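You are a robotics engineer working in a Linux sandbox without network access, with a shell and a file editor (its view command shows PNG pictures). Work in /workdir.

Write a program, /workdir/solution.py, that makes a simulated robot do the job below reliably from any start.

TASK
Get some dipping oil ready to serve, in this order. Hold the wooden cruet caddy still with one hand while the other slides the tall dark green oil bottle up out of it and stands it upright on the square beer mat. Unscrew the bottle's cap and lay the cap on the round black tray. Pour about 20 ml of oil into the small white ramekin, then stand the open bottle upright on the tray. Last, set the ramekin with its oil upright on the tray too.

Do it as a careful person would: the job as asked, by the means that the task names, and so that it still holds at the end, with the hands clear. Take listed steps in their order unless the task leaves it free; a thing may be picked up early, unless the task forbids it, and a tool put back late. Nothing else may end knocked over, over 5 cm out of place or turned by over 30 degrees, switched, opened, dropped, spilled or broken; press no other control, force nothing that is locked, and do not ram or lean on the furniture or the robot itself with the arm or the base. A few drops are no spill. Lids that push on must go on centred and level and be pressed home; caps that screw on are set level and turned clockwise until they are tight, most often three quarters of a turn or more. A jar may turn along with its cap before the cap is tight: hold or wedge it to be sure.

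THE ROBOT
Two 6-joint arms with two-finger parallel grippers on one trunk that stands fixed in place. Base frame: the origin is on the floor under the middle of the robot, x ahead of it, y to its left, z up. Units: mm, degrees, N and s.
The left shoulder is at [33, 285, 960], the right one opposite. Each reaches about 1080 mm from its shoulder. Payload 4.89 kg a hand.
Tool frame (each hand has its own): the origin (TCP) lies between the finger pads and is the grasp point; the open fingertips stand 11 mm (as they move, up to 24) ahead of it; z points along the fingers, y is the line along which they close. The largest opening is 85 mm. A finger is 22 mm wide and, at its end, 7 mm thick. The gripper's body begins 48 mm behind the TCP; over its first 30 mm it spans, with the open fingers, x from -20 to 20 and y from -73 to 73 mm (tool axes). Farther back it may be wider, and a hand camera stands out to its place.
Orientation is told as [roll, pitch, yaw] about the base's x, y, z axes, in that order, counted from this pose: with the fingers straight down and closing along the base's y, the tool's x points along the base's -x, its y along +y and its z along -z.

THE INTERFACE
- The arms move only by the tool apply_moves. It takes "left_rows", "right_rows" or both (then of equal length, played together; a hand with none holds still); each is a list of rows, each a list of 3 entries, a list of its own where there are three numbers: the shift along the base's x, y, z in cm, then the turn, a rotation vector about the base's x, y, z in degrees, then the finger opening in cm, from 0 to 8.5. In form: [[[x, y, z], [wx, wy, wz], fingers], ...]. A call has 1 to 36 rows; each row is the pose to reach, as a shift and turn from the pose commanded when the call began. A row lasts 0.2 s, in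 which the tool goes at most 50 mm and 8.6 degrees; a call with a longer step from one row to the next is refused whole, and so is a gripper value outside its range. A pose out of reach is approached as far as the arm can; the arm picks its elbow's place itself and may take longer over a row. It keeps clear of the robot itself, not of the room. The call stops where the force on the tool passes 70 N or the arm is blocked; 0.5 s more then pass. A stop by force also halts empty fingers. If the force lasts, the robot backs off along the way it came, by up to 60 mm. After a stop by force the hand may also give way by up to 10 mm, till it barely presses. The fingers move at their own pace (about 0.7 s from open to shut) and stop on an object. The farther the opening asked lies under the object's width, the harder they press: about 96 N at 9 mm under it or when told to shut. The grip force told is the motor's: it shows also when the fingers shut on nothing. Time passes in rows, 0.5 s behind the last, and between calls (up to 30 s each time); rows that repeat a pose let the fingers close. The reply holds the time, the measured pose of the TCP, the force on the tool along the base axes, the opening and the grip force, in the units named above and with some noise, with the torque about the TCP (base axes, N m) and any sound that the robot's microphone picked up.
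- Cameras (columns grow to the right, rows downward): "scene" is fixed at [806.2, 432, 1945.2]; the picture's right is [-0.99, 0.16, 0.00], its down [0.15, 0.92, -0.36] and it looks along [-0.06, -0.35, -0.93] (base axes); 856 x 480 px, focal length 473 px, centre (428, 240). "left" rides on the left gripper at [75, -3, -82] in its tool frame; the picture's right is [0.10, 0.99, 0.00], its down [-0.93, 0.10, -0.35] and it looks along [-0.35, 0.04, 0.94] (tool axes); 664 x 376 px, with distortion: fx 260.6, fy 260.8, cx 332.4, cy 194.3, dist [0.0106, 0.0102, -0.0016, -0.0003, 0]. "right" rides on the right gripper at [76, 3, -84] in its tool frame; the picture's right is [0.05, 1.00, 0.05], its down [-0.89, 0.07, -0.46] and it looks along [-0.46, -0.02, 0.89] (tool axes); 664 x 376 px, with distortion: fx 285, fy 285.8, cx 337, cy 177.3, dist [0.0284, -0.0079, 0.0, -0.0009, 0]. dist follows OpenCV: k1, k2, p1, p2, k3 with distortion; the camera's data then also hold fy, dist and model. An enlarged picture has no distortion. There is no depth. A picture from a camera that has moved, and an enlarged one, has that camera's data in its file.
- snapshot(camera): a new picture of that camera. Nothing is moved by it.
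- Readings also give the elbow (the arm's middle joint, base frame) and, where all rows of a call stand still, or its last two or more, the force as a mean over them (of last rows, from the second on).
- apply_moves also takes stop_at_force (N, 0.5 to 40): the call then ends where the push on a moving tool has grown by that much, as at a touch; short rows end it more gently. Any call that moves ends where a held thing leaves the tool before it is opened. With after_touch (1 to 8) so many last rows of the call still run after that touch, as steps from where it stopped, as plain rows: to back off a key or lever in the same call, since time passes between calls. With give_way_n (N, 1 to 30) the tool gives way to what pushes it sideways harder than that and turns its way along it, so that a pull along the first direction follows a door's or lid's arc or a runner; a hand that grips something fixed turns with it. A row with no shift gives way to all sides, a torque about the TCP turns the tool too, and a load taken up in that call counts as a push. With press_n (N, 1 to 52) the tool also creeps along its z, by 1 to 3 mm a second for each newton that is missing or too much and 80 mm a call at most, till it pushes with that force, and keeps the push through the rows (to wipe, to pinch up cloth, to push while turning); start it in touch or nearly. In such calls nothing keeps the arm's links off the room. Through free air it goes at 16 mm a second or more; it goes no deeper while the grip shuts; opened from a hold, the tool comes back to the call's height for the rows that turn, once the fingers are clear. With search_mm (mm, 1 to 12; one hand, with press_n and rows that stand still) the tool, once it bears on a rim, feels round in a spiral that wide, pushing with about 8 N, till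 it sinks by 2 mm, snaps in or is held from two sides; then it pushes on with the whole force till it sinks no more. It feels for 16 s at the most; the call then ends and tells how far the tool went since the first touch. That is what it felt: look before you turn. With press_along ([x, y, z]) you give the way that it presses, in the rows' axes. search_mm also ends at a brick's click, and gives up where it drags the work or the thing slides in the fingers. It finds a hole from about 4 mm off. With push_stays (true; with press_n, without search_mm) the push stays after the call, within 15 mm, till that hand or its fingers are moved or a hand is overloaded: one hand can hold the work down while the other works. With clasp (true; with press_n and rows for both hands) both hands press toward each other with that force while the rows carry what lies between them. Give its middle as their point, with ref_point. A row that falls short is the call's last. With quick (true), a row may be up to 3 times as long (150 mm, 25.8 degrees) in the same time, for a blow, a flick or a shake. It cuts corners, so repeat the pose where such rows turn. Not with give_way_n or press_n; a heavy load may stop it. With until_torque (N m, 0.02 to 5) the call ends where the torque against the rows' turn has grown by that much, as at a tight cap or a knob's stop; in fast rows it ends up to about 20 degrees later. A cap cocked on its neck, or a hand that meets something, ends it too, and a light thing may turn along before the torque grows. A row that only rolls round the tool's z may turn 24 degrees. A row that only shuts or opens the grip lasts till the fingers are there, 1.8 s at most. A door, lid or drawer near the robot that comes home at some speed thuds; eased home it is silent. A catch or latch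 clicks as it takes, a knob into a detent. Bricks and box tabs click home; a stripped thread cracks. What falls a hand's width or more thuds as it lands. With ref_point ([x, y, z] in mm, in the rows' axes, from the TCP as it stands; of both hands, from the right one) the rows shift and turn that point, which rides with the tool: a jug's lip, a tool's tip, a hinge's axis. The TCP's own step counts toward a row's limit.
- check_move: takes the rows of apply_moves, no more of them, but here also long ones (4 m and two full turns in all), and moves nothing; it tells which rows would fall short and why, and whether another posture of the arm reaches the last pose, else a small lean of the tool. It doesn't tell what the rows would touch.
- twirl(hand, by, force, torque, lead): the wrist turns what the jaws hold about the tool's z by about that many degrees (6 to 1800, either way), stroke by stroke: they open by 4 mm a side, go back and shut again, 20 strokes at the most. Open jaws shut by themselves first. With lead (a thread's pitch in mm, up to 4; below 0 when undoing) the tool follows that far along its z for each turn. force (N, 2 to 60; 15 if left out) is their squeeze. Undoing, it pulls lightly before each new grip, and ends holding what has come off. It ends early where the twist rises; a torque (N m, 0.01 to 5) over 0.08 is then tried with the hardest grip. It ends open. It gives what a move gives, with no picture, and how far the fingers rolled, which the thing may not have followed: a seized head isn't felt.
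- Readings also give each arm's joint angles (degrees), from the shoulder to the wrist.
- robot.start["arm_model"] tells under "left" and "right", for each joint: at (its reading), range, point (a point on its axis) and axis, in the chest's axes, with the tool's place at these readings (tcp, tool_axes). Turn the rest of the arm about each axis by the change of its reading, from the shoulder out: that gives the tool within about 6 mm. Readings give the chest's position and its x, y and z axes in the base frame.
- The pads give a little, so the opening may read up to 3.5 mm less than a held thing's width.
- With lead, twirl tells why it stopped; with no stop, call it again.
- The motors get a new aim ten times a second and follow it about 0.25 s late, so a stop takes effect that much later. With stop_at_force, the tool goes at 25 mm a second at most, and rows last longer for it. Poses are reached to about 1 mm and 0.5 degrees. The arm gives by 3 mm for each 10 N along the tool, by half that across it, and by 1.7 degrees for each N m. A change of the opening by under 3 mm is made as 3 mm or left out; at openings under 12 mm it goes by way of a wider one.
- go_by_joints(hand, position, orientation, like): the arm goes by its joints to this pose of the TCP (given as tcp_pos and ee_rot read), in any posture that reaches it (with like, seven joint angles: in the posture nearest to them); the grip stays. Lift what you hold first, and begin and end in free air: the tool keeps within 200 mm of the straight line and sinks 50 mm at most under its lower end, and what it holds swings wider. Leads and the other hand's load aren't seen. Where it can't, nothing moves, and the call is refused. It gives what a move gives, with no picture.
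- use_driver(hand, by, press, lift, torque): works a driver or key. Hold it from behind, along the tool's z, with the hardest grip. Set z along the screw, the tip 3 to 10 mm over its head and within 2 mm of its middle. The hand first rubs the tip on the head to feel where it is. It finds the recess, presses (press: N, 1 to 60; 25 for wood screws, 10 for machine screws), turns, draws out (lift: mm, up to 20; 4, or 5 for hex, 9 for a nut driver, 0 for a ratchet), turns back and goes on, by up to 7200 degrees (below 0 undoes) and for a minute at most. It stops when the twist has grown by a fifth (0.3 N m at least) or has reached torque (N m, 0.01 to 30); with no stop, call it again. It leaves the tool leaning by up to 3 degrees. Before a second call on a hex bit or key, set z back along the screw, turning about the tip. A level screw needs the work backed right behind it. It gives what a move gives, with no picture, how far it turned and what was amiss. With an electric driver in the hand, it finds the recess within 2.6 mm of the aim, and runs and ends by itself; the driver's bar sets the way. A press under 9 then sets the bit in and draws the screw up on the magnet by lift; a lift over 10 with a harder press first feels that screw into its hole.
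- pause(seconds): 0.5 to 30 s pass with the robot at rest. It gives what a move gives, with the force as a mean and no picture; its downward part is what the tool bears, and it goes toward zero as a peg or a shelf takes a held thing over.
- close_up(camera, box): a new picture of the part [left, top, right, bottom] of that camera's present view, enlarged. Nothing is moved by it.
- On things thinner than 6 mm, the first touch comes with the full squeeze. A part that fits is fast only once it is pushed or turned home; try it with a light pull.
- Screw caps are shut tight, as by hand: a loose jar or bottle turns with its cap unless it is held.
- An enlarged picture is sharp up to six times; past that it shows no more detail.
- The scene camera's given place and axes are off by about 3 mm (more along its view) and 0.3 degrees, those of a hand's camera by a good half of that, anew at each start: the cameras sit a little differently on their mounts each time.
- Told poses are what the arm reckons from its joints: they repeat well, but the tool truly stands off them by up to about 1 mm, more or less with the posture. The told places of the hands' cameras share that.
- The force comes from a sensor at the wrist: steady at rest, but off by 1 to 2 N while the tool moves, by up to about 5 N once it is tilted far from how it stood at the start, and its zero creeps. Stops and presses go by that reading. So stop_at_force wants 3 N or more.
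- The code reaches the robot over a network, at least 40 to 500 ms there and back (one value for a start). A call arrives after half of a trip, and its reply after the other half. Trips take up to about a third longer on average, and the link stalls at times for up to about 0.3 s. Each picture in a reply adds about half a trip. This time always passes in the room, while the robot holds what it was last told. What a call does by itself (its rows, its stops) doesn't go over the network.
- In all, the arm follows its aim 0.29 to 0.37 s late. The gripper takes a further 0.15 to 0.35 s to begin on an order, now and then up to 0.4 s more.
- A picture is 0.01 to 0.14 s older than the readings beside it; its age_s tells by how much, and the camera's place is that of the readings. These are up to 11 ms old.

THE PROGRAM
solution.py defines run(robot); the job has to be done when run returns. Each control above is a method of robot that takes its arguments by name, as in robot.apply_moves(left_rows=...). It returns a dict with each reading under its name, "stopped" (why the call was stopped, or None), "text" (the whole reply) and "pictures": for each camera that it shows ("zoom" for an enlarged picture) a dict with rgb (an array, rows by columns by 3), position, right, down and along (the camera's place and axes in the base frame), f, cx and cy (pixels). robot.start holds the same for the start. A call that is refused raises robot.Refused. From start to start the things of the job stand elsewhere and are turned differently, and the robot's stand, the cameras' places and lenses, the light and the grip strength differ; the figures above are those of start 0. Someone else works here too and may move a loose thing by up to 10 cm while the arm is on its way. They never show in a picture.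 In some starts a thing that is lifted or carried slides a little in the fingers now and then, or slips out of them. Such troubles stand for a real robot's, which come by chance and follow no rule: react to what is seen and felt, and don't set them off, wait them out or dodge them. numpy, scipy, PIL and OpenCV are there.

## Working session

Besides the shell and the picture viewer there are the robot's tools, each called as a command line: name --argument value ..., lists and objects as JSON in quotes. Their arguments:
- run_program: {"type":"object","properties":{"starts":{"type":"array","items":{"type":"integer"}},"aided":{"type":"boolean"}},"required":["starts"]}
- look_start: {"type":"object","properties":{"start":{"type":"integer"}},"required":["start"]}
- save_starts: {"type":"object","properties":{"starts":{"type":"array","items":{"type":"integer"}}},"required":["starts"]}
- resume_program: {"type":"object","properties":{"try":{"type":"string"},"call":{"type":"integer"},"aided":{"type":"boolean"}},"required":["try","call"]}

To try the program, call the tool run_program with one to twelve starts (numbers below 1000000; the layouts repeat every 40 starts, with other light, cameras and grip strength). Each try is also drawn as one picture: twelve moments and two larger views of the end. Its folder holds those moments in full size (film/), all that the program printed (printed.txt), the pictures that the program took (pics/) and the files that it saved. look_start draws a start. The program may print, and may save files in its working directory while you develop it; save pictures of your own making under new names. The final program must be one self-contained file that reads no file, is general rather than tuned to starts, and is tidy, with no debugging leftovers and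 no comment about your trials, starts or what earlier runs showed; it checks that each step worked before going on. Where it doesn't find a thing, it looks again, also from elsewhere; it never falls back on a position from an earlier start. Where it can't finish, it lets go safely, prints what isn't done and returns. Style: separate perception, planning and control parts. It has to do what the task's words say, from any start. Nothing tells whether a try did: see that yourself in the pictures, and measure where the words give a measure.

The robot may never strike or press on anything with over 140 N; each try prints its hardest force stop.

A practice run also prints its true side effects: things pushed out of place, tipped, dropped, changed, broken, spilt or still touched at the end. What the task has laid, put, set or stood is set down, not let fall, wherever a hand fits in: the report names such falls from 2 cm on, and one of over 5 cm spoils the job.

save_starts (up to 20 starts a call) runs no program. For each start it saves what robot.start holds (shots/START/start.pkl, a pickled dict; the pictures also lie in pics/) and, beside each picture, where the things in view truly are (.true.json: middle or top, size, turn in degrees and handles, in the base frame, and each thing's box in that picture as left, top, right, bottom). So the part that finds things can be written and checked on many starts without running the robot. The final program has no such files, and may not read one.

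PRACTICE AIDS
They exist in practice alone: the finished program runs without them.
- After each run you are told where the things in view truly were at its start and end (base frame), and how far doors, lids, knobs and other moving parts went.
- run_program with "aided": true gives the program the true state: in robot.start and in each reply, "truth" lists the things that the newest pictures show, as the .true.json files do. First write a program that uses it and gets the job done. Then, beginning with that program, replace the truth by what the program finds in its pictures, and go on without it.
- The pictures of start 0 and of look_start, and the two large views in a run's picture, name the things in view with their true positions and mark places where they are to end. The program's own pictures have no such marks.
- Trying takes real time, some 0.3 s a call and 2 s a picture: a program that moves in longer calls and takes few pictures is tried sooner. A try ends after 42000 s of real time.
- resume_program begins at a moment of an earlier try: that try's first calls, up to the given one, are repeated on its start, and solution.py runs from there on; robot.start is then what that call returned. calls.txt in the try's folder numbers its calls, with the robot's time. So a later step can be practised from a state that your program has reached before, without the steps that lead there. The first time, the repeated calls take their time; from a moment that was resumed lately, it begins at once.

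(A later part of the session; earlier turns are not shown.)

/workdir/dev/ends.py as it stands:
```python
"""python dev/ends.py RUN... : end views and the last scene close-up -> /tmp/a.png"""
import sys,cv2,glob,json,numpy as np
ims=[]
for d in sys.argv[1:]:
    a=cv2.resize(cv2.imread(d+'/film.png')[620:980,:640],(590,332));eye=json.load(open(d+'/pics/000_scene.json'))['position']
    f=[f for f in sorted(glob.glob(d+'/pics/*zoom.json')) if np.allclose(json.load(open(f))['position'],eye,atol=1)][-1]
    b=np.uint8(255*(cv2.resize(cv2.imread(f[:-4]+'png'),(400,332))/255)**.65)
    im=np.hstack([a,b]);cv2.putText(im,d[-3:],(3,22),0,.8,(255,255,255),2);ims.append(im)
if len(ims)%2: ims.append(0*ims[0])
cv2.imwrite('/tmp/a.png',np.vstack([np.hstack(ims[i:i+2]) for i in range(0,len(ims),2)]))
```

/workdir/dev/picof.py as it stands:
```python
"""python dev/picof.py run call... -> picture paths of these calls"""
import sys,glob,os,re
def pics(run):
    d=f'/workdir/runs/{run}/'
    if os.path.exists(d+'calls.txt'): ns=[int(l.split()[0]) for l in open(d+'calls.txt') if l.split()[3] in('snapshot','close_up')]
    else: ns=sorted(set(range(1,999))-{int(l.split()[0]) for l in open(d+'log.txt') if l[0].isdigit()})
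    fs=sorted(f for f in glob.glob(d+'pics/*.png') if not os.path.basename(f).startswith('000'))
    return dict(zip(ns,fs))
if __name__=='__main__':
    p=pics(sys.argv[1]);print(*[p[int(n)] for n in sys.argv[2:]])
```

run_program --starts '[292,293,294,295,296,299]'

```text
start 292: the program ran to its end; ended at 564 s after 340 calls; force stops 0; side effects: none; picture: runs/044_start292/film.png
truly, at the start (base frame, mm): cruet caddy middle [926.0, 7.0, 930.0], turned 174.0 degrees; tall oil bottle middle [965.0, 6.0, 902.0], turned 119.0 degrees; beer mat middle [972.0, -183.0, 738.0], turned -107.0 degrees; round tray middle [770.0, 345.0, 750.0], turned 90.0 degrees; ramekin middle [690.0, -255.0, 761.0], turned -60.0 degrees
truly, at the end (base frame, mm): cruet caddy middle [925.0, 6.0, 930.0], turned 174.0 degrees; tall oil bottle middle [670.0, 287.0, 898.0], turned 136.0 degrees; beer mat middle [972.0, -183.0, 738.0], turned -107.0 degrees; round tray middle [770.0, 345.0, 750.0], turned 90.0 degrees; ramekin middle [809.0, 359.0, 765.0], turned -55.0 degrees
truly, parts that move: menu left panel turns from 172 (shut) to 0 (open) degrees: 41 at the start, 41 to 41 on the way, 41 at the end; menu right panel turns from 172 (shut) to 0 (open) degrees: 43 at the start, 43 to 43 on the way, 43 at the end
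Trying to find the things: the bottle is not to be seen
Done, with about 19 ml of oil in the ramekin.

start 293: the program ran to its end; ended at 434 s after 316 calls; force stops 0; side effects: none; picture: runs/044_start293/film.png
truly, at the start (base frame, mm): cruet caddy middle [961.0, 42.0, 933.0], turned 105.0 degrees; tall oil bottle middle [980.0, 8.0, 905.0], turned 10.0 degrees; beer mat middle [1009.0, -362.0, 741.0], turned -4.0 degrees; round tray middle [791.0, 278.0, 753.0], turned 71.0 degrees; ramekin middle [786.0, -140.0, 763.0], turned -171.0 degrees
truly, at the end (base frame, mm): cruet caddy middle [962.0, 42.0, 933.0], turned 105.0 degrees; tall oil bottle middle [787.0, 177.0, 901.0], turned -20.0 degrees; beer mat middle [1009.0, -362.0, 741.0], turned -4.0 degrees; round tray middle [791.0, 278.0, 753.0], turned 71.0 degrees; ramekin middle [829.0, 295.0, 768.0], turned 95.0 degrees
truly, parts that move: menu left panel turns from 172 (shut) to 0 (open) degrees: 41 at the start, 41 to 41 on the way, 41 at the end; menu right panel turns from 172 (shut) to 0 (open) degrees: 43 at the start, 43 to 43 on the way, 43 at the end
Done, with about 19 ml of oil in the ramekin.

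start 294: the program ran to its end; ended at 610 s after 351 calls; force stops 0; side effects: none; picture: runs/044_start294/film.png
truly, at the start (base frame, mm): cruet caddy middle [773.0, 76.0, 929.0], turned 161.0 degrees; tall oil bottle middle [808.0, 73.0, 900.0], turned 124.0 degrees; beer mat middle [904.0, -240.0, 737.0], turned -35.0 degrees; round tray middle [837.0, 427.0, 748.0], turned -20.0 degrees; ramekin middle [971.0, 29.0, 759.0], turned 114.0 degrees; lid middle [808.0, 73.0, 1049.0], turned 124.0 degrees
truly, at the end (base frame, mm): cruet caddy middle [773.0, 74.0, 929.0], turned 161.0 degrees; tall oil bottle middle [771.0, 349.0, 897.0], turned 36.0 degrees; beer mat middle [904.0, -240.0, 737.0], turned -35.0 degrees; round tray middle [837.0, 427.0, 748.0], turned -20.0 degrees; ramekin middle [889.0, 361.0, 763.0], turned 107.0 degrees
truly, parts that move: menu right panel turns from 172 (shut) to 0 (open) degrees: 43 at the start, 43 to 43 on the way, 43 at the end; menu left panel turns from 172 (shut) to 0 (open) degrees: 41 at the start, 41 to 41 on the way, 41 at the end
Done, with about 20 ml of oil in the ramekin.

start 295: the program ran to its end; ended at 520 s after 306 calls; force stops 0; side effects: none; picture: runs/044_start295/film.png
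truly, at the start (base frame, mm): cruet caddy middle [943.0, 53.0, 942.0], turned 111.0 degrees; tall oil bottle middle [968.0, 16.0, 914.0], turned -5.0 degrees; beer mat middle [735.0, -397.0, 751.0], turned -158.0 degrees; round tray middle [817.0, 459.0, 762.0], turned -21.0 degrees; ramekin middle [759.0, -212.0, 773.0], turned -56.0 degrees
truly, at the end (base frame, mm): cruet caddy middle [943.0, 53.0, 942.0], turned 111.0 degrees; tall oil bottle middle [726.0, 409.0, 910.0], turned -10.0 degrees; beer mat middle [735.0, -397.0, 751.0], turned -158.0 degrees; round tray middle [817.0, 459.0, 762.0], turned -21.0 degrees; ramekin middle [867.0, 395.0, 777.0], turned -91.0 degrees
truly, parts that move: menu right panel turns from 172 (shut) to 0 (open) degrees: 43 at the start, 43 to 43 on the way, 43 at the end; menu left panel turns from 172 (shut) to 0 (open) degrees: 41 at the start, 41 to 41 on the way, 41 at the end
Done, with about 19 ml of oil in the ramekin.

start 296: the program ran to its end; ended at 449 s after 316 calls; force stops 0; side effects: none; picture: runs/044_start296/film.png
truly, at the start (base frame, mm): cruet caddy middle [826.0, 109.0, 932.0], turned 74.0 degrees; tall oil bottle middle [819.0, 73.0, 904.0], turned 173.0 degrees; beer mat middle [943.0, -231.0, 740.0], turned 87.0 degrees; round tray middle [720.0, 547.0, 752.0], turned -169.0 degrees; ramekin middle [652.0, 56.0, 762.0], turned -138.0 degrees; lid middle [819.0, 73.0, 1053.0], turned 173.0 degrees
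truly, at the end (base frame, mm): cruet caddy middle [826.0, 109.0, 932.0], turned 74.0 degrees; tall oil bottle middle [630.0, 493.0, 900.0], turned 173.0 degrees; beer mat middle [943.0, -231.0, 740.0], turned 87.0 degrees; round tray middle [720.0, 547.0, 752.0], turned -169.0 degrees; ramekin middle [762.0, 559.0, 767.0], turned 123.0 degrees
truly, parts that move: menu left panel turns from 172 (shut) to 0 (open) degrees: 41 at the start, 41 to 41 on the way, 41 at the end; menu right panel turns from 172 (shut) to 0 (open) degrees: 43 at the start, 43 to 43 on the way, 43 at the end
Done, with about 19 ml of oil in the ramekin.

start 299: the program ran to its end; ended at 674 s after 393 calls; force stops 0; side effects: none; picture: runs/044_start299/film.png
truly, at the start (base frame, mm): cruet caddy middle [938.0, 214.0, 946.0], turned -16.0 degrees; tall oil bottle middle [900.0, 217.0, 918.0], turned -150.0 degrees; beer mat middle [888.0, -283.0, 754.0], turned -102.0 degrees; round tray middle [748.0, 593.0, 766.0], turned -20.0 degrees; ramekin middle [734.0, -211.0, 776.0], turned 31.0 degrees
truly, at the end (base frame, mm): cruet caddy middle [939.0, 214.0, 946.0], turned -16.0 degrees; tall oil bottle middle [787.0, 485.0, 914.0], turned -116.0 degrees; beer mat middle [888.0, -283.0, 754.0], turned -102.0 degrees; round tray middle [748.0, 593.0, 766.0], turned -20.0 degrees; ramekin middle [701.0, 586.0, 780.0], turned 112.0 degrees
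truly, parts that move: menu right panel turns from 172 (shut) to 0 (open) degrees: 43 at the start, 43 to 43 on the way, 43 at the end; menu left panel turns from 172 (shut) to 0 (open) degrees: 41 at the start, 41 to 41 on the way, 41 at the end
Trying to lay the cap on the tray: the cap slipped out of the left hand
Trying to stand the bottle on the tray: the bottle has slid so far that it has to be gripped anew
Done, with about 24 ml of oil in the ramekin.
```

```bash
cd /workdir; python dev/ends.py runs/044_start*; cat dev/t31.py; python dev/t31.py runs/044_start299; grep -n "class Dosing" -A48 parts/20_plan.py
```

```text
"""dash series of a run without log: python dev/t31.py RUN..."""
import sys,re;sys.path.insert(0,'/workdir/dev')
from common import *
from picof import pics
import sol as S
for run in sys.argv[1:]:
    C=[l.split() for l in open(f'runs/{run}/calls.txt')];P=pics(run)
    calls=[int(b[0]) for a,b in zip(C,C[1:]) if a[3]=='pause' and b[3]=='close_up']
    v=S.View('x',pic(P[calls[-1]][:-4]));d=v.pose[:3,:3]@np.r_[(v.size/2-v.centre)/v.focal,1];fits=[]
    for z in range(725,765,5):
        p=S.frame(v.eye+d*(z+25-v.eye[2])/d[2]-25*S.EZ);fits.append(S.Look(v,S.OUTLINES['ramekin'],p,S.NO_BALLS).sight(p[None],16,'xyz'))
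    p=S.ranked(fits)[0].pose
    class E:
        class world: poses={'ramekin':p}
        def screens(s,*a): return S.NO_BALLS
        def close_up(s,*a): return S.View('x',pic(P[k][:-4]))
    g=S.OilGauge(E());g.aim('x');out=[];D=S.Dosing()
    for k in calls:
        try: o=g.read()
        except S.Failure: out.append('?');continue
        g.THICKEST=99;t=g.read();del g.THICKEST
        if o: out.append(f'#{k} {D.tilt:.2f}:{o:.1f}(L{g.pool(g.look()):.1f} T{t:.1f})')
        D.note(o)
    print(run,S.origin(p).round(),len(calls),*out)
584:class Dosing:
585-    """Plans the dashes in which the oil is poured: for each the bottle leans on briefly and comes back."""
586-
587-    WANTED, ENOUGH, DOSE = 20.0, 18.0, 3.5      # ml
588-    YIELD = 20.0    # ml that one more degree lets out over many dashes
589-    GAIN = 7.0      # ml that one more degree adds to a single dash
590-    SWING = 7.0
591-
592-    def __init__(self):
593-        self.oil, self.tilt = 0.0, 67.0
594-
595-    def dash(self):
596-        """The bottle's lean, row by row."""
597-        if self.tilt > POUR_TILTS[-1]:
598-            raise Failure("no more oil comes")
599-        return self.tilt - self.SWING * np.array([1.0, 0.6, 0.15, 0.0, 0.5, 1.0, 1.0, 1.0])
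600-
601-    def note(self, oil):
602-        """Sets the next lean by what the last dash gave."""
603-        dose, wanted = max(oil - self.oil, 0.0), min(self.WANTED - oil, self.DOSE)
604-        if oil:
605-            self.tilt += dose / self.YIELD + (wanted - dose) / self.GAIN
606-        else:
607-            self.tilt += np.interp(self.tilt, (60.0, 73.0, 80.0, 83.0), (7.0, 5.0, 2.2, 1.2))
608-        self.oil = oil
609-
610-
611-def viewpoints(space, target, distances, elevations, width):
612-    """Tool poses from which the hand's camera has a clear sight of a target, with their merits."""
613-    distance, elevation, yaw = grid(distances, elevations, np.arange(-170.0, 180.0, 10.0)).T
614-    eyes = target + distance[:, None] * -tool_axes(yaw, elevation)[:, :3, 2]
615-    axes = tool_axes(yaw, elevation + 10.0)
616-    poses = frame(eyes - origin(axes @ space.arm.mount)) @ axes
617-    merits = space.rate(poses[:, None], gripper_balls(85.0), np.where(origin(poses)[:, 0] > ROOM_START, 0.0, -np.inf))
618-    alive, share = np.isfinite(merits), np.linspace(0.03, 0.9, 30)
619-    rays = balls_at(target + share[:, None] * (eyes[alive, None] - target), width * (1 - share))
620-    merits[alive] += np.where(space.distance(rays).min(-1) > 0, -0.04 * distance[alive], -np.inf)
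621-    return poses, merits
622-
623-
624-def plan_watch(world, pouring):
625-    """The pose, with its merit, from which the free hand best sees the oil rise in the ramekin."""
626-    poses = pouring.poses(world, POUR_TILTS[::2])
627-    sweep = Space(world, pouring.hand).sweep(poses, world.gear(pouring.hand))
628-    target = world.position("ramekin") + 8.0 * EZ
629-    watcher = OTHER[pouring.hand]
630-    sight_space = Space(world, watcher, ["ramekin", "bottle"], np.vstack(sweep[5:8]))
631-    views, merits = viewpoints(sight_space, target, (240, 330, 440, 580, 740), (40, 48, 56), 26.0)
632-    merits = Space(world, watcher, ["bottle"], np.vstack(sweep)).rate(views[:, None], gripper_balls(85.0), merits)Traceback (most recent call last):
  File "/workdir/dev/t31.py", line 7, in <module>
    C=[l.split() for l in open(f'runs/{run}/calls.txt')];P=pics(run)
                          ~~~~^^^^^^^^^^^^^^^^^^^^^^^^^
FileNotFoundError: [Errno 2] No such file or directory: 'runs/runs/044_start299/calls.txt'
```

View /tmp/a.png

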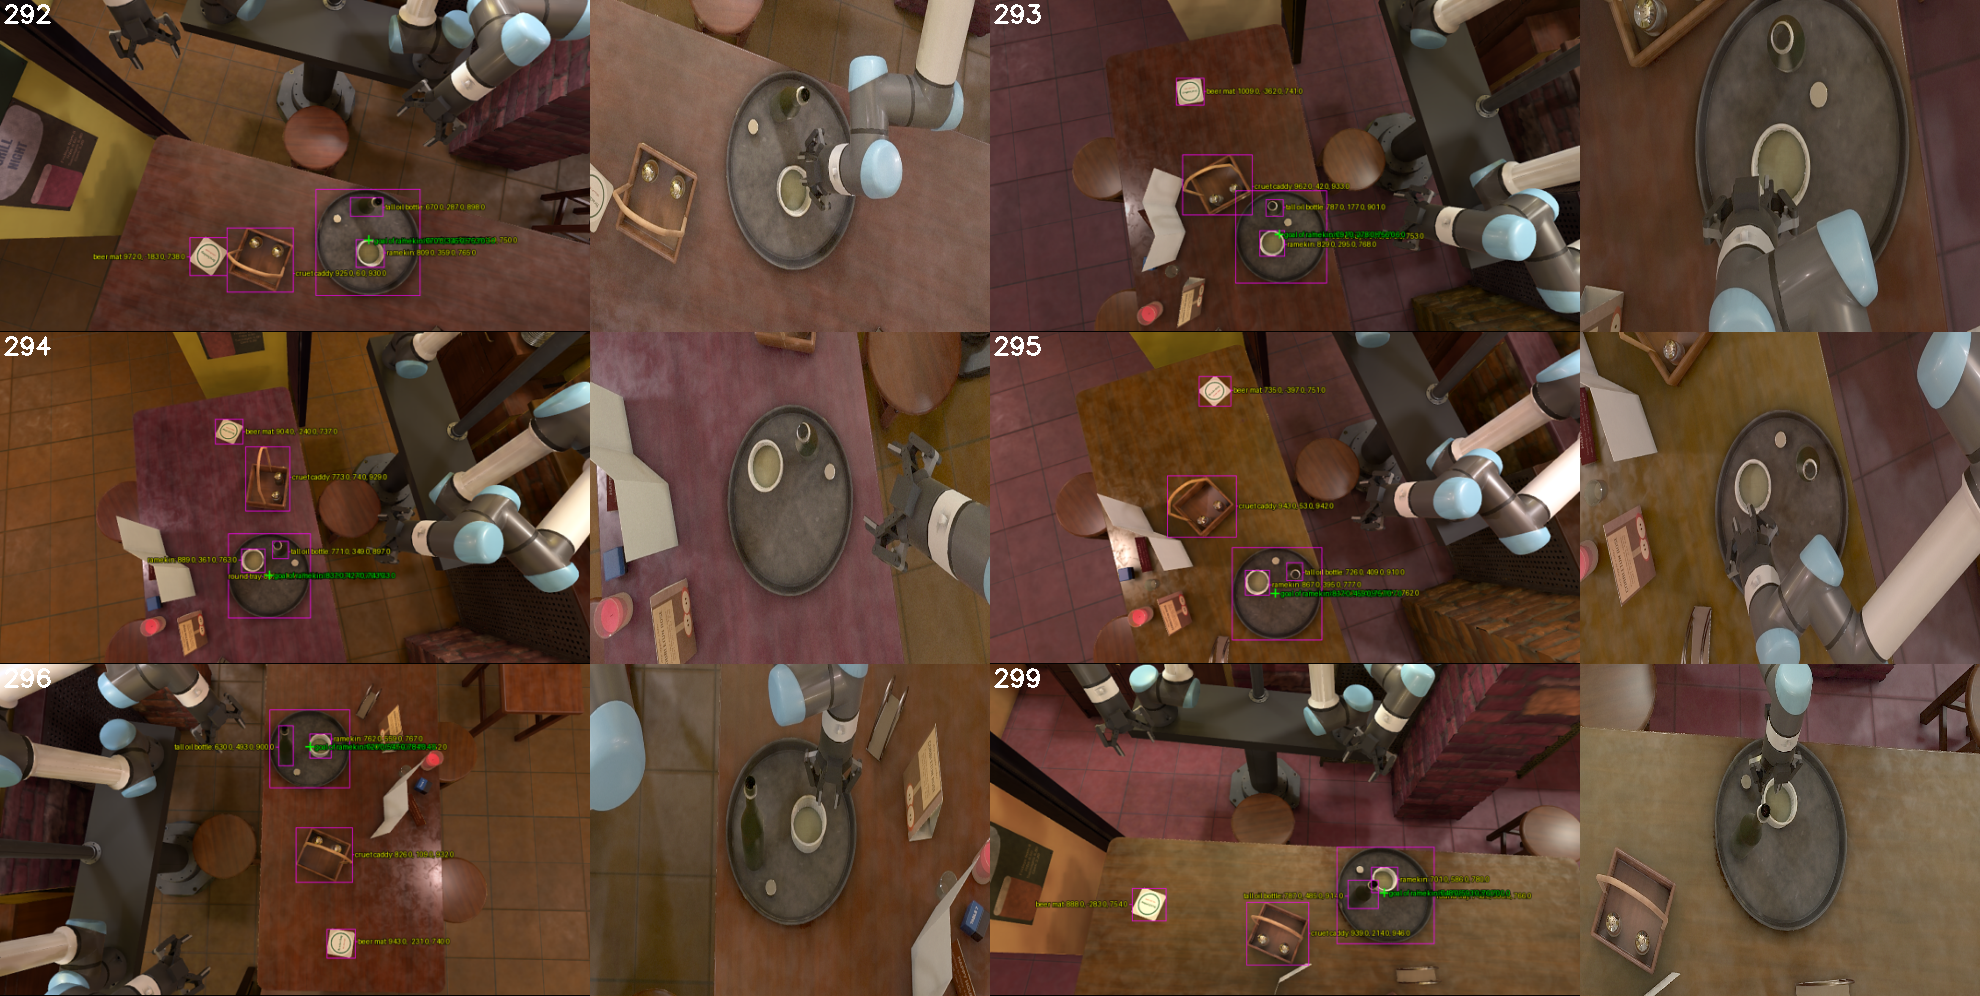

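```bash
cd /workdir && python dev/t31.py 044_start299 041_start281 2>&1 | tail -4; cmp solution.py keep/final_v3.py && echo same; ls runs | grep -E "start(297|298|308|310|312|313|314|315|317|318|319)$"
```

```text
044_start299 [ 734. -211.  758.] 16 #255 94.89:6.0(L0.0 T6.0) #260 94.84:23.3(L23.4 T23.3)
041_start281 [ 725. -241.  754.] 18 #206 93.69:5.3(L0.0 T5.3) #211 93.71:9.3(L0.0 T9.3) #216 93.83:14.8(L14.9 T14.8) #221 93.82:16.6(L15.3 T16.6) #226 94.14:22.6(L22.6 T22.7)
same
```

run_program --starts '[297,298,308,310,312,313]'

```text
start 297: the program ran to its end; ended at 475 s after 312 calls; force stops 0; side effects: none; picture: runs/045_start297/film.png
truly, at the start (base frame, mm): cruet caddy middle [909.0, 0.0, 931.0], turned 153.0 degrees; tall oil bottle middle [944.0, -32.0, 902.0], turned -107.0 degrees; beer mat middle [955.0, -360.0, 739.0], turned 34.0 degrees; round tray middle [753.0, 408.0, 751.0], turned -91.0 degrees; ramekin middle [817.0, -208.0, 761.0], turned 30.0 degrees
truly, at the end (base frame, mm): cruet caddy middle [910.0, 2.0, 931.0], turned 153.0 degrees; tall oil bottle middle [647.0, 342.0, 899.0], turned -134.0 degrees; beer mat middle [955.0, -360.0, 739.0], turned 34.0 degrees; round tray middle [753.0, 408.0, 751.0], turned -91.0 degrees; ramekin middle [796.0, 376.0, 765.0], turned -9.0 degrees
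truly, parts that move: menu left panel turns from 172 (shut) to 0 (open) degrees: 41 at the start, 41 to 41 on the way, 41 at the end; menu right panel turns from 172 (shut) to 0 (open) degrees: 43 at the start, 43 to 43 on the way, 43 at the end
Done, with about 22 ml of oil in the ramekin.

start 298: the program ran to its end; ended at 468 s after 317 calls; force stops 0; side effects: none; picture: runs/045_start298/film.png
truly, at the start (base frame, mm): cruet caddy middle [1012.0, 29.0, 937.0], turned 13.0 degrees; tall oil bottle middle [979.0, 16.0, 909.0], turned 103.0 degrees; beer mat middle [1082.0, -174.0, 745.0], turned -176.0 degrees; round tray middle [797.0, 405.0, 757.0], turned -131.0 degrees; ramekin middle [818.0, -231.0, 767.0], turned 126.0 degrees
truly, at the end (base frame, mm): cruet caddy middle [1012.0, 29.0, 937.0], turned 13.0 degrees; tall oil bottle middle [690.0, 344.0, 905.0], turned 105.0 degrees; beer mat middle [1082.0, -174.0, 745.0], turned -176.0 degrees; round tray middle [797.0, 405.0, 757.0], turned -131.0 degrees; ramekin middle [840.0, 381.0, 772.0], turned 126.0 degrees
truly, parts that move: menu right panel turns from 172 (shut) to 0 (open) degrees: 43 at the start, 43 to 43 on the way, 43 at the end; menu left panel turns from 172 (shut) to 0 (open) degrees: 41 at the start, 41 to 41 on the way, 41 at the end
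Done, with about 19 ml of oil in the ramekin.

start 308: the program ran to its end; ended at 471 s after 326 calls; force stops 0; side effects: none; picture: runs/045_start308/film.png
truly, at the start (base frame, mm): cruet caddy middle [798.0, -3.0, 948.0], turned -13.0 degrees; tall oil bottle middle [760.0, 19.0, 919.0], turned -103.0 degrees; beer mat middle [722.0, -206.0, 756.0], turned 108.0 degrees; round tray middle [771.0, 518.0, 767.0], turned -117.0 degrees; ramekin middle [690.0, 141.0, 778.0], turned 54.0 degrees; lid middle [760.0, 19.0, 1068.0], turned -103.0 degrees
truly, at the end (base frame, mm): cruet caddy middle [800.0, -2.0, 948.0], turned -13.0 degrees; tall oil bottle middle [699.0, 437.0, 916.0], turned -74.0 degrees; beer mat middle [722.0, -206.0, 756.0], turned 108.0 degrees; round tray middle [771.0, 518.0, 767.0], turned -117.0 degrees; ramekin middle [814.0, 496.0, 782.0], turned 0.0 degrees
truly, parts that move: menu left panel turns from 172 (shut) to 0 (open) degrees: 41 at the start, 41 to 41 on the way, 41 at the end; menu right panel turns from 172 (shut) to 0 (open) degrees: 43 at the start, 43 to 43 on the way, 43 at the end
Trying to lay the cap on the tray: the cap slipped out of the left hand
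Done, with about 19 ml of oil in the ramekin.

start 310: the program ran to its end; ended at 458 s after 328 calls; force stops 0; side effects: none; picture: runs/045_start310/film.png
truly, at the start (base frame, mm): cruet caddy middle [937.0, -128.0, 937.0], turned -64.0 degrees; tall oil bottle middle [913.0, -100.0, 909.0], turned -157.0 degrees; beer mat middle [1043.0, -368.0, 745.0], turned -153.0 degrees; round tray middle [839.0, 362.0, 757.0], turned 166.0 degrees; ramekin middle [707.0, -356.0, 768.0], turned 123.0 degrees
truly, at the end (base frame, mm): cruet caddy middle [938.0, -129.0, 937.0], turned -65.0 degrees; tall oil bottle middle [837.0, 264.0, 905.0], turned -124.0 degrees; beer mat middle [1043.0, -368.0, 745.0], turned -153.0 degrees; round tray middle [839.0, 362.0, 757.0], turned 166.0 degrees; ramekin middle [876.0, 376.0, 772.0], turned 168.0 degrees
truly, parts that move: menu right panel turns from 172 (shut) to 0 (open) degrees: 43 at the start, 43 to 43 on the way, 43 at the end; menu left panel turns from 172 (shut) to 0 (open) degrees: 41 at the start, 41 to 41 on the way, 41 at the end
Done, with about 21 ml of oil in the ramekin.

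start 312: the program ran to its end; ended at 532 s after 316 calls; force stops 0; side effects: none; picture: runs/045_start312/film.png
truly, at the start (base frame, mm): cruet caddy middle [885.0, -52.0, 936.0], turned -8.0 degrees; tall oil bottle middle [848.0, -42.0, 907.0], turned -35.0 degrees; beer mat middle [1060.0, -299.0, 744.0], turned 105.0 degrees; round tray middle [824.0, 248.0, 754.0], turned 66.0 degrees; ramekin middle [748.0, 8.0, 766.0], turned -161.0 degrees
truly, at the end (base frame, mm): cruet caddy middle [885.0, -52.0, 936.0], turned -7.0 degrees; tall oil bottle middle [712.0, 227.0, 903.0], turned 5.0 degrees; beer mat middle [1060.0, -299.0, 744.0], turned 105.0 degrees; round tray middle [824.0, 248.0, 754.0], turned 66.0 degrees; ramekin middle [864.0, 264.0, 770.0], turned 91.0 degrees
truly, parts that move: menu left panel turns from 172 (shut) to 0 (open) degrees: 41 at the start, 41 to 41 on the way, 41 at the end; menu right panel turns from 172 (shut) to 0 (open) degrees: 43 at the start, 43 to 43 on the way, 43 at the end
Done, with about 19 ml of oil in the ramekin.

start 313: the program ran to its end; ended at 678 s after 345 calls; force stops 0; side effects: none; picture: runs/045_start313/film.png
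truly, at the start (base frame, mm): cruet caddy middle [992.0, 74.0, 939.0], turned -178.0 degrees; tall oil bottle middle [1036.0, 71.0, 911.0], turned -41.0 degrees; beer mat middle [834.0, -340.0, 747.0], turned 1.0 degrees; round tray middle [819.0, 364.0, 759.0], turned 103.0 degrees; ramekin middle [774.0, -15.0, 770.0], turned 34.0 degrees
truly, at the end (base frame, mm): cruet caddy middle [994.0, 76.0, 939.0], turned -176.0 degrees; tall oil bottle middle [783.0, 263.0, 907.0], turned -5.0 degrees; beer mat middle [834.0, -340.0, 747.0], turned 1.0 degrees; round tray middle [819.0, 364.0, 759.0], turned 103.0 degrees; ramekin middle [792.0, 397.0, 774.0], turned -48.0 degrees
truly, parts that move: menu left panel turns from 172 (shut) to 0 (open) degrees: 41 at the start, 41 to 41 on the way, 41 at the end; menu right panel turns from 172 (shut) to 0 (open) degrees: 42.9 at the start, 42.9 to 42.9 on the way, 42.9 at the end
Trying to pour the oil: the bottle has slid in the fingers, or the ramekin has been moved
Done, with about 18 ml of oil in the ramekin.
```

```bash
cd /workdir; python dev/ends.py runs/045_start*
```

```text
(no output)
```

View /tmp/a.png

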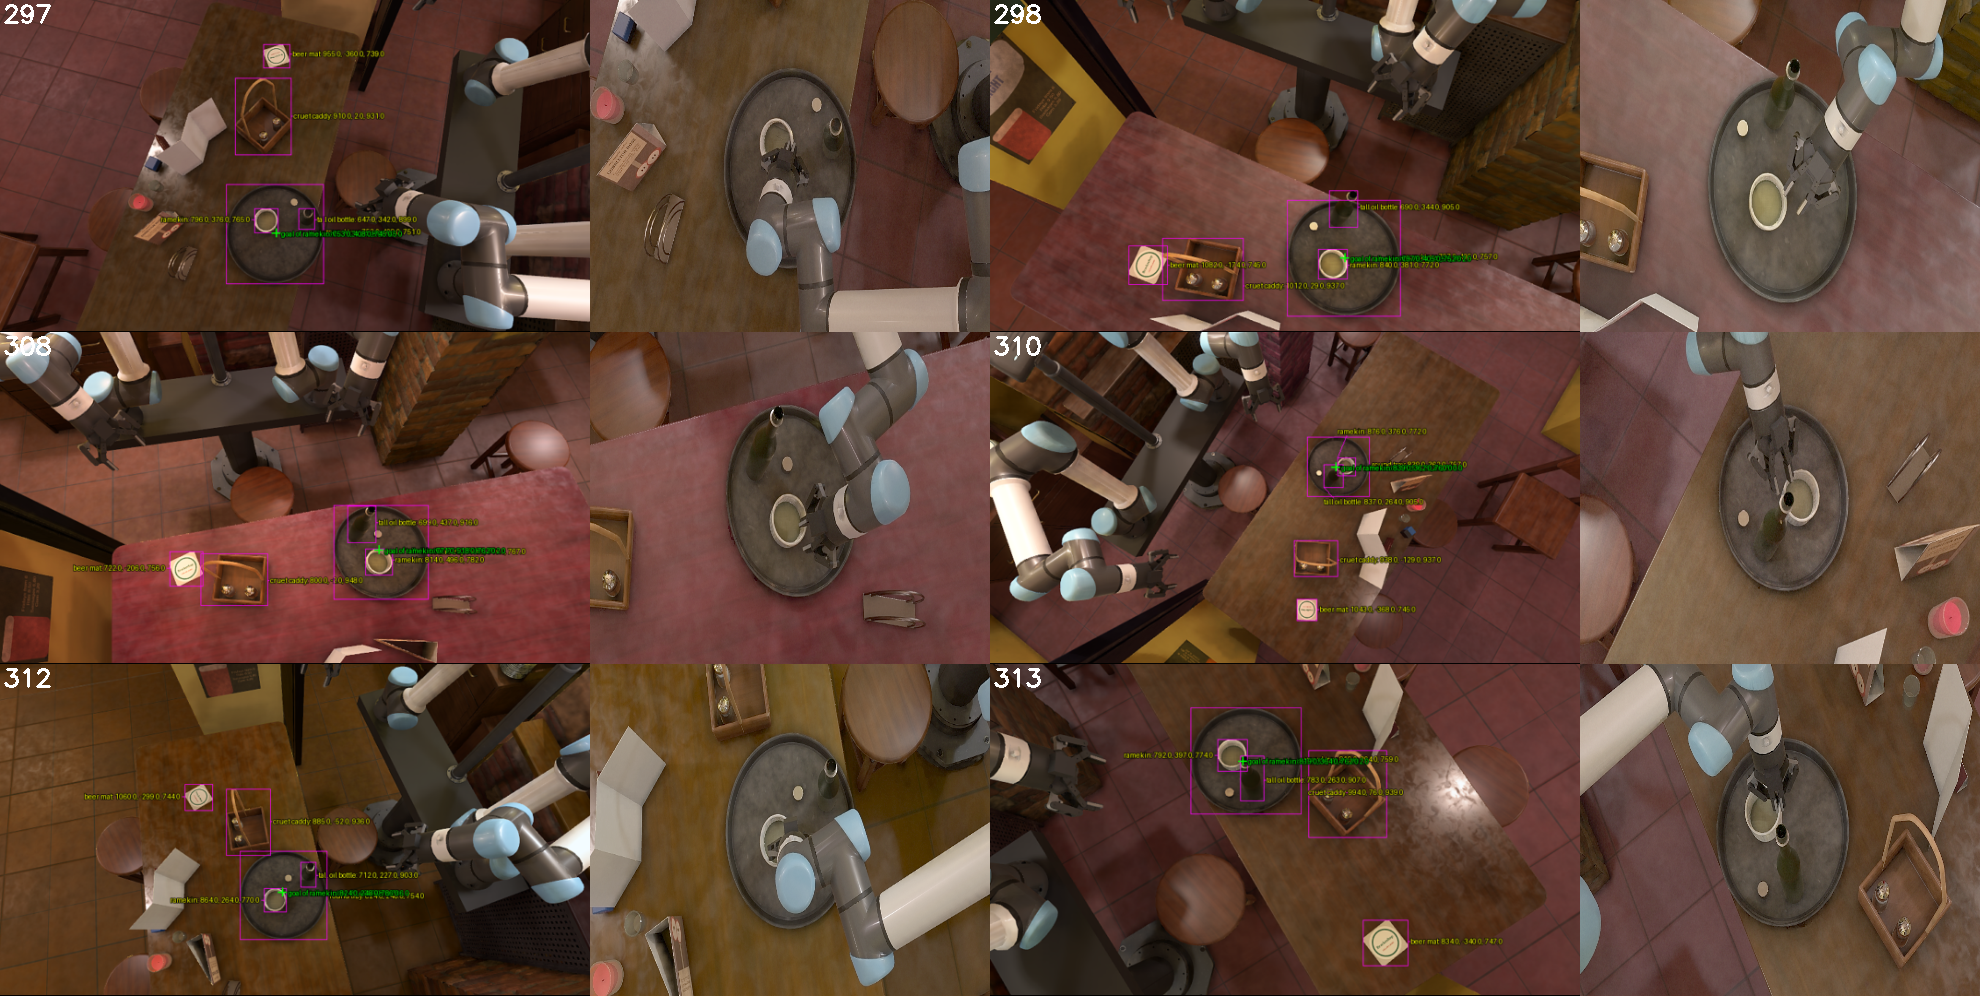

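run_program --starts '[314,315,317,318,319]'

```text
start 314: the program ran to its end; ended at 578 s after 346 calls; force stops 0; side effects: none; picture: runs/046_start314/film.png
truly, at the start (base frame, mm): cruet caddy middle [1009.0, -48.0, 936.0], turned 47.0 degrees; tall oil bottle middle [987.0, -76.0, 908.0], turned -125.0 degrees; beer mat middle [1108.0, -375.0, 744.0], turned -103.0 degrees; round tray middle [851.0, 332.0, 756.0], turned -101.0 degrees; ramekin middle [743.0, -236.0, 767.0], turned -47.0 degrees
truly, at the end (base frame, mm): cruet caddy middle [1008.0, -48.0, 936.0], turned 47.0 degrees; tall oil bottle middle [808.0, 225.0, 904.0], turned -125.0 degrees; beer mat middle [1108.0, -375.0, 744.0], turned -103.0 degrees; round tray middle [851.0, 332.0, 756.0], turned -101.0 degrees; ramekin middle [893.0, 313.0, 771.0], turned -10.0 degrees
truly, parts that move: menu right panel turns from 172 (shut) to 0 (open) degrees: 43 at the start, 43 to 43 on the way, 43 at the end; menu left panel turns from 172 (shut) to 0 (open) degrees: 41 at the start, 41 to 41 on the way, 41 at the end
Trying to pour the oil: the bottle has slid in the fingers, or the ramekin has been moved
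Trying to set the ramekin on the tray: the ramekin slipped out of the left hand
Done, with about 19 ml of oil in the ramekin.

start 315: the program ran to its end; ended at 452 s after 320 calls; force stops 0; side effects: none; picture: runs/046_start315/film.png
truly, at the start (base frame, mm): cruet caddy middle [951.0, 63.0, 931.0], turned -145.0 degrees; tall oil bottle middle [978.0, 91.0, 903.0], turned -129.0 degrees; beer mat middle [767.0, -127.0, 739.0], turned -60.0 degrees; round tray middle [746.0, 452.0, 750.0], turned 87.0 degrees; ramekin middle [651.0, 55.0, 761.0], turned -84.0 degrees
truly, at the end (base frame, mm): cruet caddy middle [952.0, 65.0, 931.0], turned -146.0 degrees; tall oil bottle middle [649.0, 398.0, 899.0], turned -118.0 degrees; beer mat middle [767.0, -127.0, 739.0], turned -60.0 degrees; round tray middle [746.0, 452.0, 750.0], turned 87.0 degrees; ramekin middle [782.0, 429.0, 765.0], turned -58.0 degrees
truly, parts that move: menu left panel turns from 172 (shut) to 0 (open) degrees: 41 at the start, 41 to 41 on the way, 41 at the end; menu right panel turns from 172 (shut) to 0 (open) degrees: 43 at the start, 43 to 43 on the way, 43 at the end
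Done, with about 20 ml of oil in the ramekin.

start 317: the program ran to its end; ended at 521 s after 324 calls; force stops 0; side effects: none; picture: runs/046_start317/film.png
truly, at the start (base frame, mm): cruet caddy middle [987.0, 52.0, 945.0], turned 117.0 degrees; tall oil bottle middle [999.0, 16.0, 917.0], turned -100.0 degrees; beer mat middle [986.0, -294.0, 753.0], turned -168.0 degrees; round tray middle [818.0, 367.0, 765.0], turned 171.0 degrees; ramekin middle [750.0, -1.0, 775.0], turned -54.0 degrees
truly, at the end (base frame, mm): cruet caddy middle [987.0, 52.0, 945.0], turned 118.0 degrees; tall oil bottle middle [747.0, 288.0, 913.0], turned -113.0 degrees; beer mat middle [986.0, -294.0, 753.0], turned -168.0 degrees; round tray middle [818.0, 367.0, 765.0], turned 171.0 degrees; ramekin middle [856.0, 348.0, 780.0], turned -108.0 degrees
truly, parts that move: menu left panel turns from 172 (shut) to 0 (open) degrees: 41 at the start, 41 to 41 on the way, 41 at the end; menu right panel turns from 172 (shut) to 0 (open) degrees: 43 at the start, 43 to 43 on the way, 43 at the end
Done, with about 20 ml of oil in the ramekin.

start 318: the program ran to its end; ended at 549 s after 321 calls; force stops 0; side effects: none; picture: runs/046_start318/film.png
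truly, at the start (base frame, mm): cruet caddy middle [992.0, -191.0, 930.0], turned 180.0 degrees; tall oil bottle middle [1029.0, -194.0, 902.0], turned 84.0 degrees; beer mat middle [760.0, -372.0, 738.0], turned 134.0 degrees; round tray middle [920.0, 279.0, 750.0], turned 0.0 degrees; ramekin middle [753.0, -167.0, 760.0], turned 145.0 degrees
truly, at the end (base frame, mm): cruet caddy middle [993.0, -190.0, 930.0], turned 179.0 degrees; tall oil bottle middle [836.0, 186.0, 898.0], turned 134.0 degrees; beer mat middle [760.0, -372.0, 738.0], turned 134.0 degrees; round tray middle [920.0, 279.0, 750.0], turned 0.0 degrees; ramekin middle [881.0, 318.0, 764.0], turned -161.0 degrees
truly, parts that move: menu right panel turns from 172 (shut) to 0 (open) degrees: 43 at the start, 43 to 43 on the way, 43 at the end; menu left panel turns from 172 (shut) to 0 (open) degrees: 41 at the start, 41 to 41 on the way, 41 at the end
Done, with about 19 ml of oil in the ramekin.

start 319: the program ran to its end; ended at 528 s after 320 calls; force stops 0; side effects: none; picture: runs/046_start319/film.png
truly, at the start (base frame, mm): cruet caddy middle [955.0, 154.0, 935.0], turned 13.0 degrees; tall oil bottle middle [920.0, 138.0, 906.0], turned 93.0 degrees; beer mat middle [866.0, -212.0, 743.0], turned 147.0 degrees; round tray middle [841.0, 468.0, 754.0], turned 68.0 degrees; ramekin middle [755.0, 88.0, 765.0], turned -151.0 degrees
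truly, at the end (base frame, mm): cruet caddy middle [955.0, 153.0, 935.0], turned 13.0 degrees; tall oil bottle middle [735.0, 407.0, 902.0], turned 126.0 degrees; beer mat middle [866.0, -212.0, 743.0], turned 147.0 degrees; round tray middle [841.0, 468.0, 754.0], turned 68.0 degrees; ramekin middle [809.0, 504.0, 769.0], turned 156.0 degrees
truly, parts that move: menu right panel turns from 172 (shut) to 0 (open) degrees: 43 at the start, 43 to 43 on the way, 43 at the end; menu left panel turns from 172 (shut) to 0 (open) degrees: 41 at the start, 41 to 41 on the way, 41 at the end
Done, with about 21 ml of oil in the ramekin.
```

```bash
cd /workdir; python dev/ends.py runs/046_start*; python - <<'E'
import cv2,glob,numpy as np
fs=sorted(glob.glob('runs/046_start314/pics/*.png'))
ims=[]
for f in fs[-35:]:
    im=cv2.resize(cv2.imread(f),(380,240)); cv2.putText(im,f.split('/')[-1],(4,16),0,0.6,(255,255,255),2); ims.append(im)
cv2.imwrite('/tmp/b.png',np.vstack([np.hstack(ims[i:i+5]) for i in range(0,len(ims),5)]))
E
cmp solution.py keep/final_v3.py && echo same; grep -nE "open\(|pickle|truth|DEV|imwrite|np\.(save|load)" solution.py; grep -n "^import\|^from" solution.py; cat runs/04[3-6]_start*/printed.txt | sort | uniq -c
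```

```text
same
8:from copy import copy
9:from dataclasses import dataclass, replace
10:from functools import cached_property
11:from itertools import chain, product
13:import cv2
14:import numpy as np
15:from scipy.linalg import block_diag
16:from scipy.spatial import ConvexHull, cKDTree
17:from scipy.spatial.distance import cdist
18:from scipy.spatial.transform import Rotation
      4 Done, with about 18 ml of oil in the ramekin.
     10 Done, with about 19 ml of oil in the ramekin.
      5 Done, with about 20 ml of oil in the ramekin.
      2 Done, with about 21 ml of oil in the ramekin.
      1 Done, with about 22 ml of oil in the ramekin.
      1 Done, with about 24 ml of oil in the ramekin.
      1 Trying to find the things: the bottle is not to be seen
      4 Trying to lay the cap on the tray: the cap slipped out of the left hand
      3 Trying to pour the oil: the bottle has slid in the fingers, or the ramekin has been moved
      1 Trying to pour the oil: the right hand finds no clear way
      1 Trying to set the ramekin on the tray: the ramekin slipped out of the left hand
      1 Trying to stand the bottle on the tray: the bottle has slid so far that it has to be gripped anew
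```

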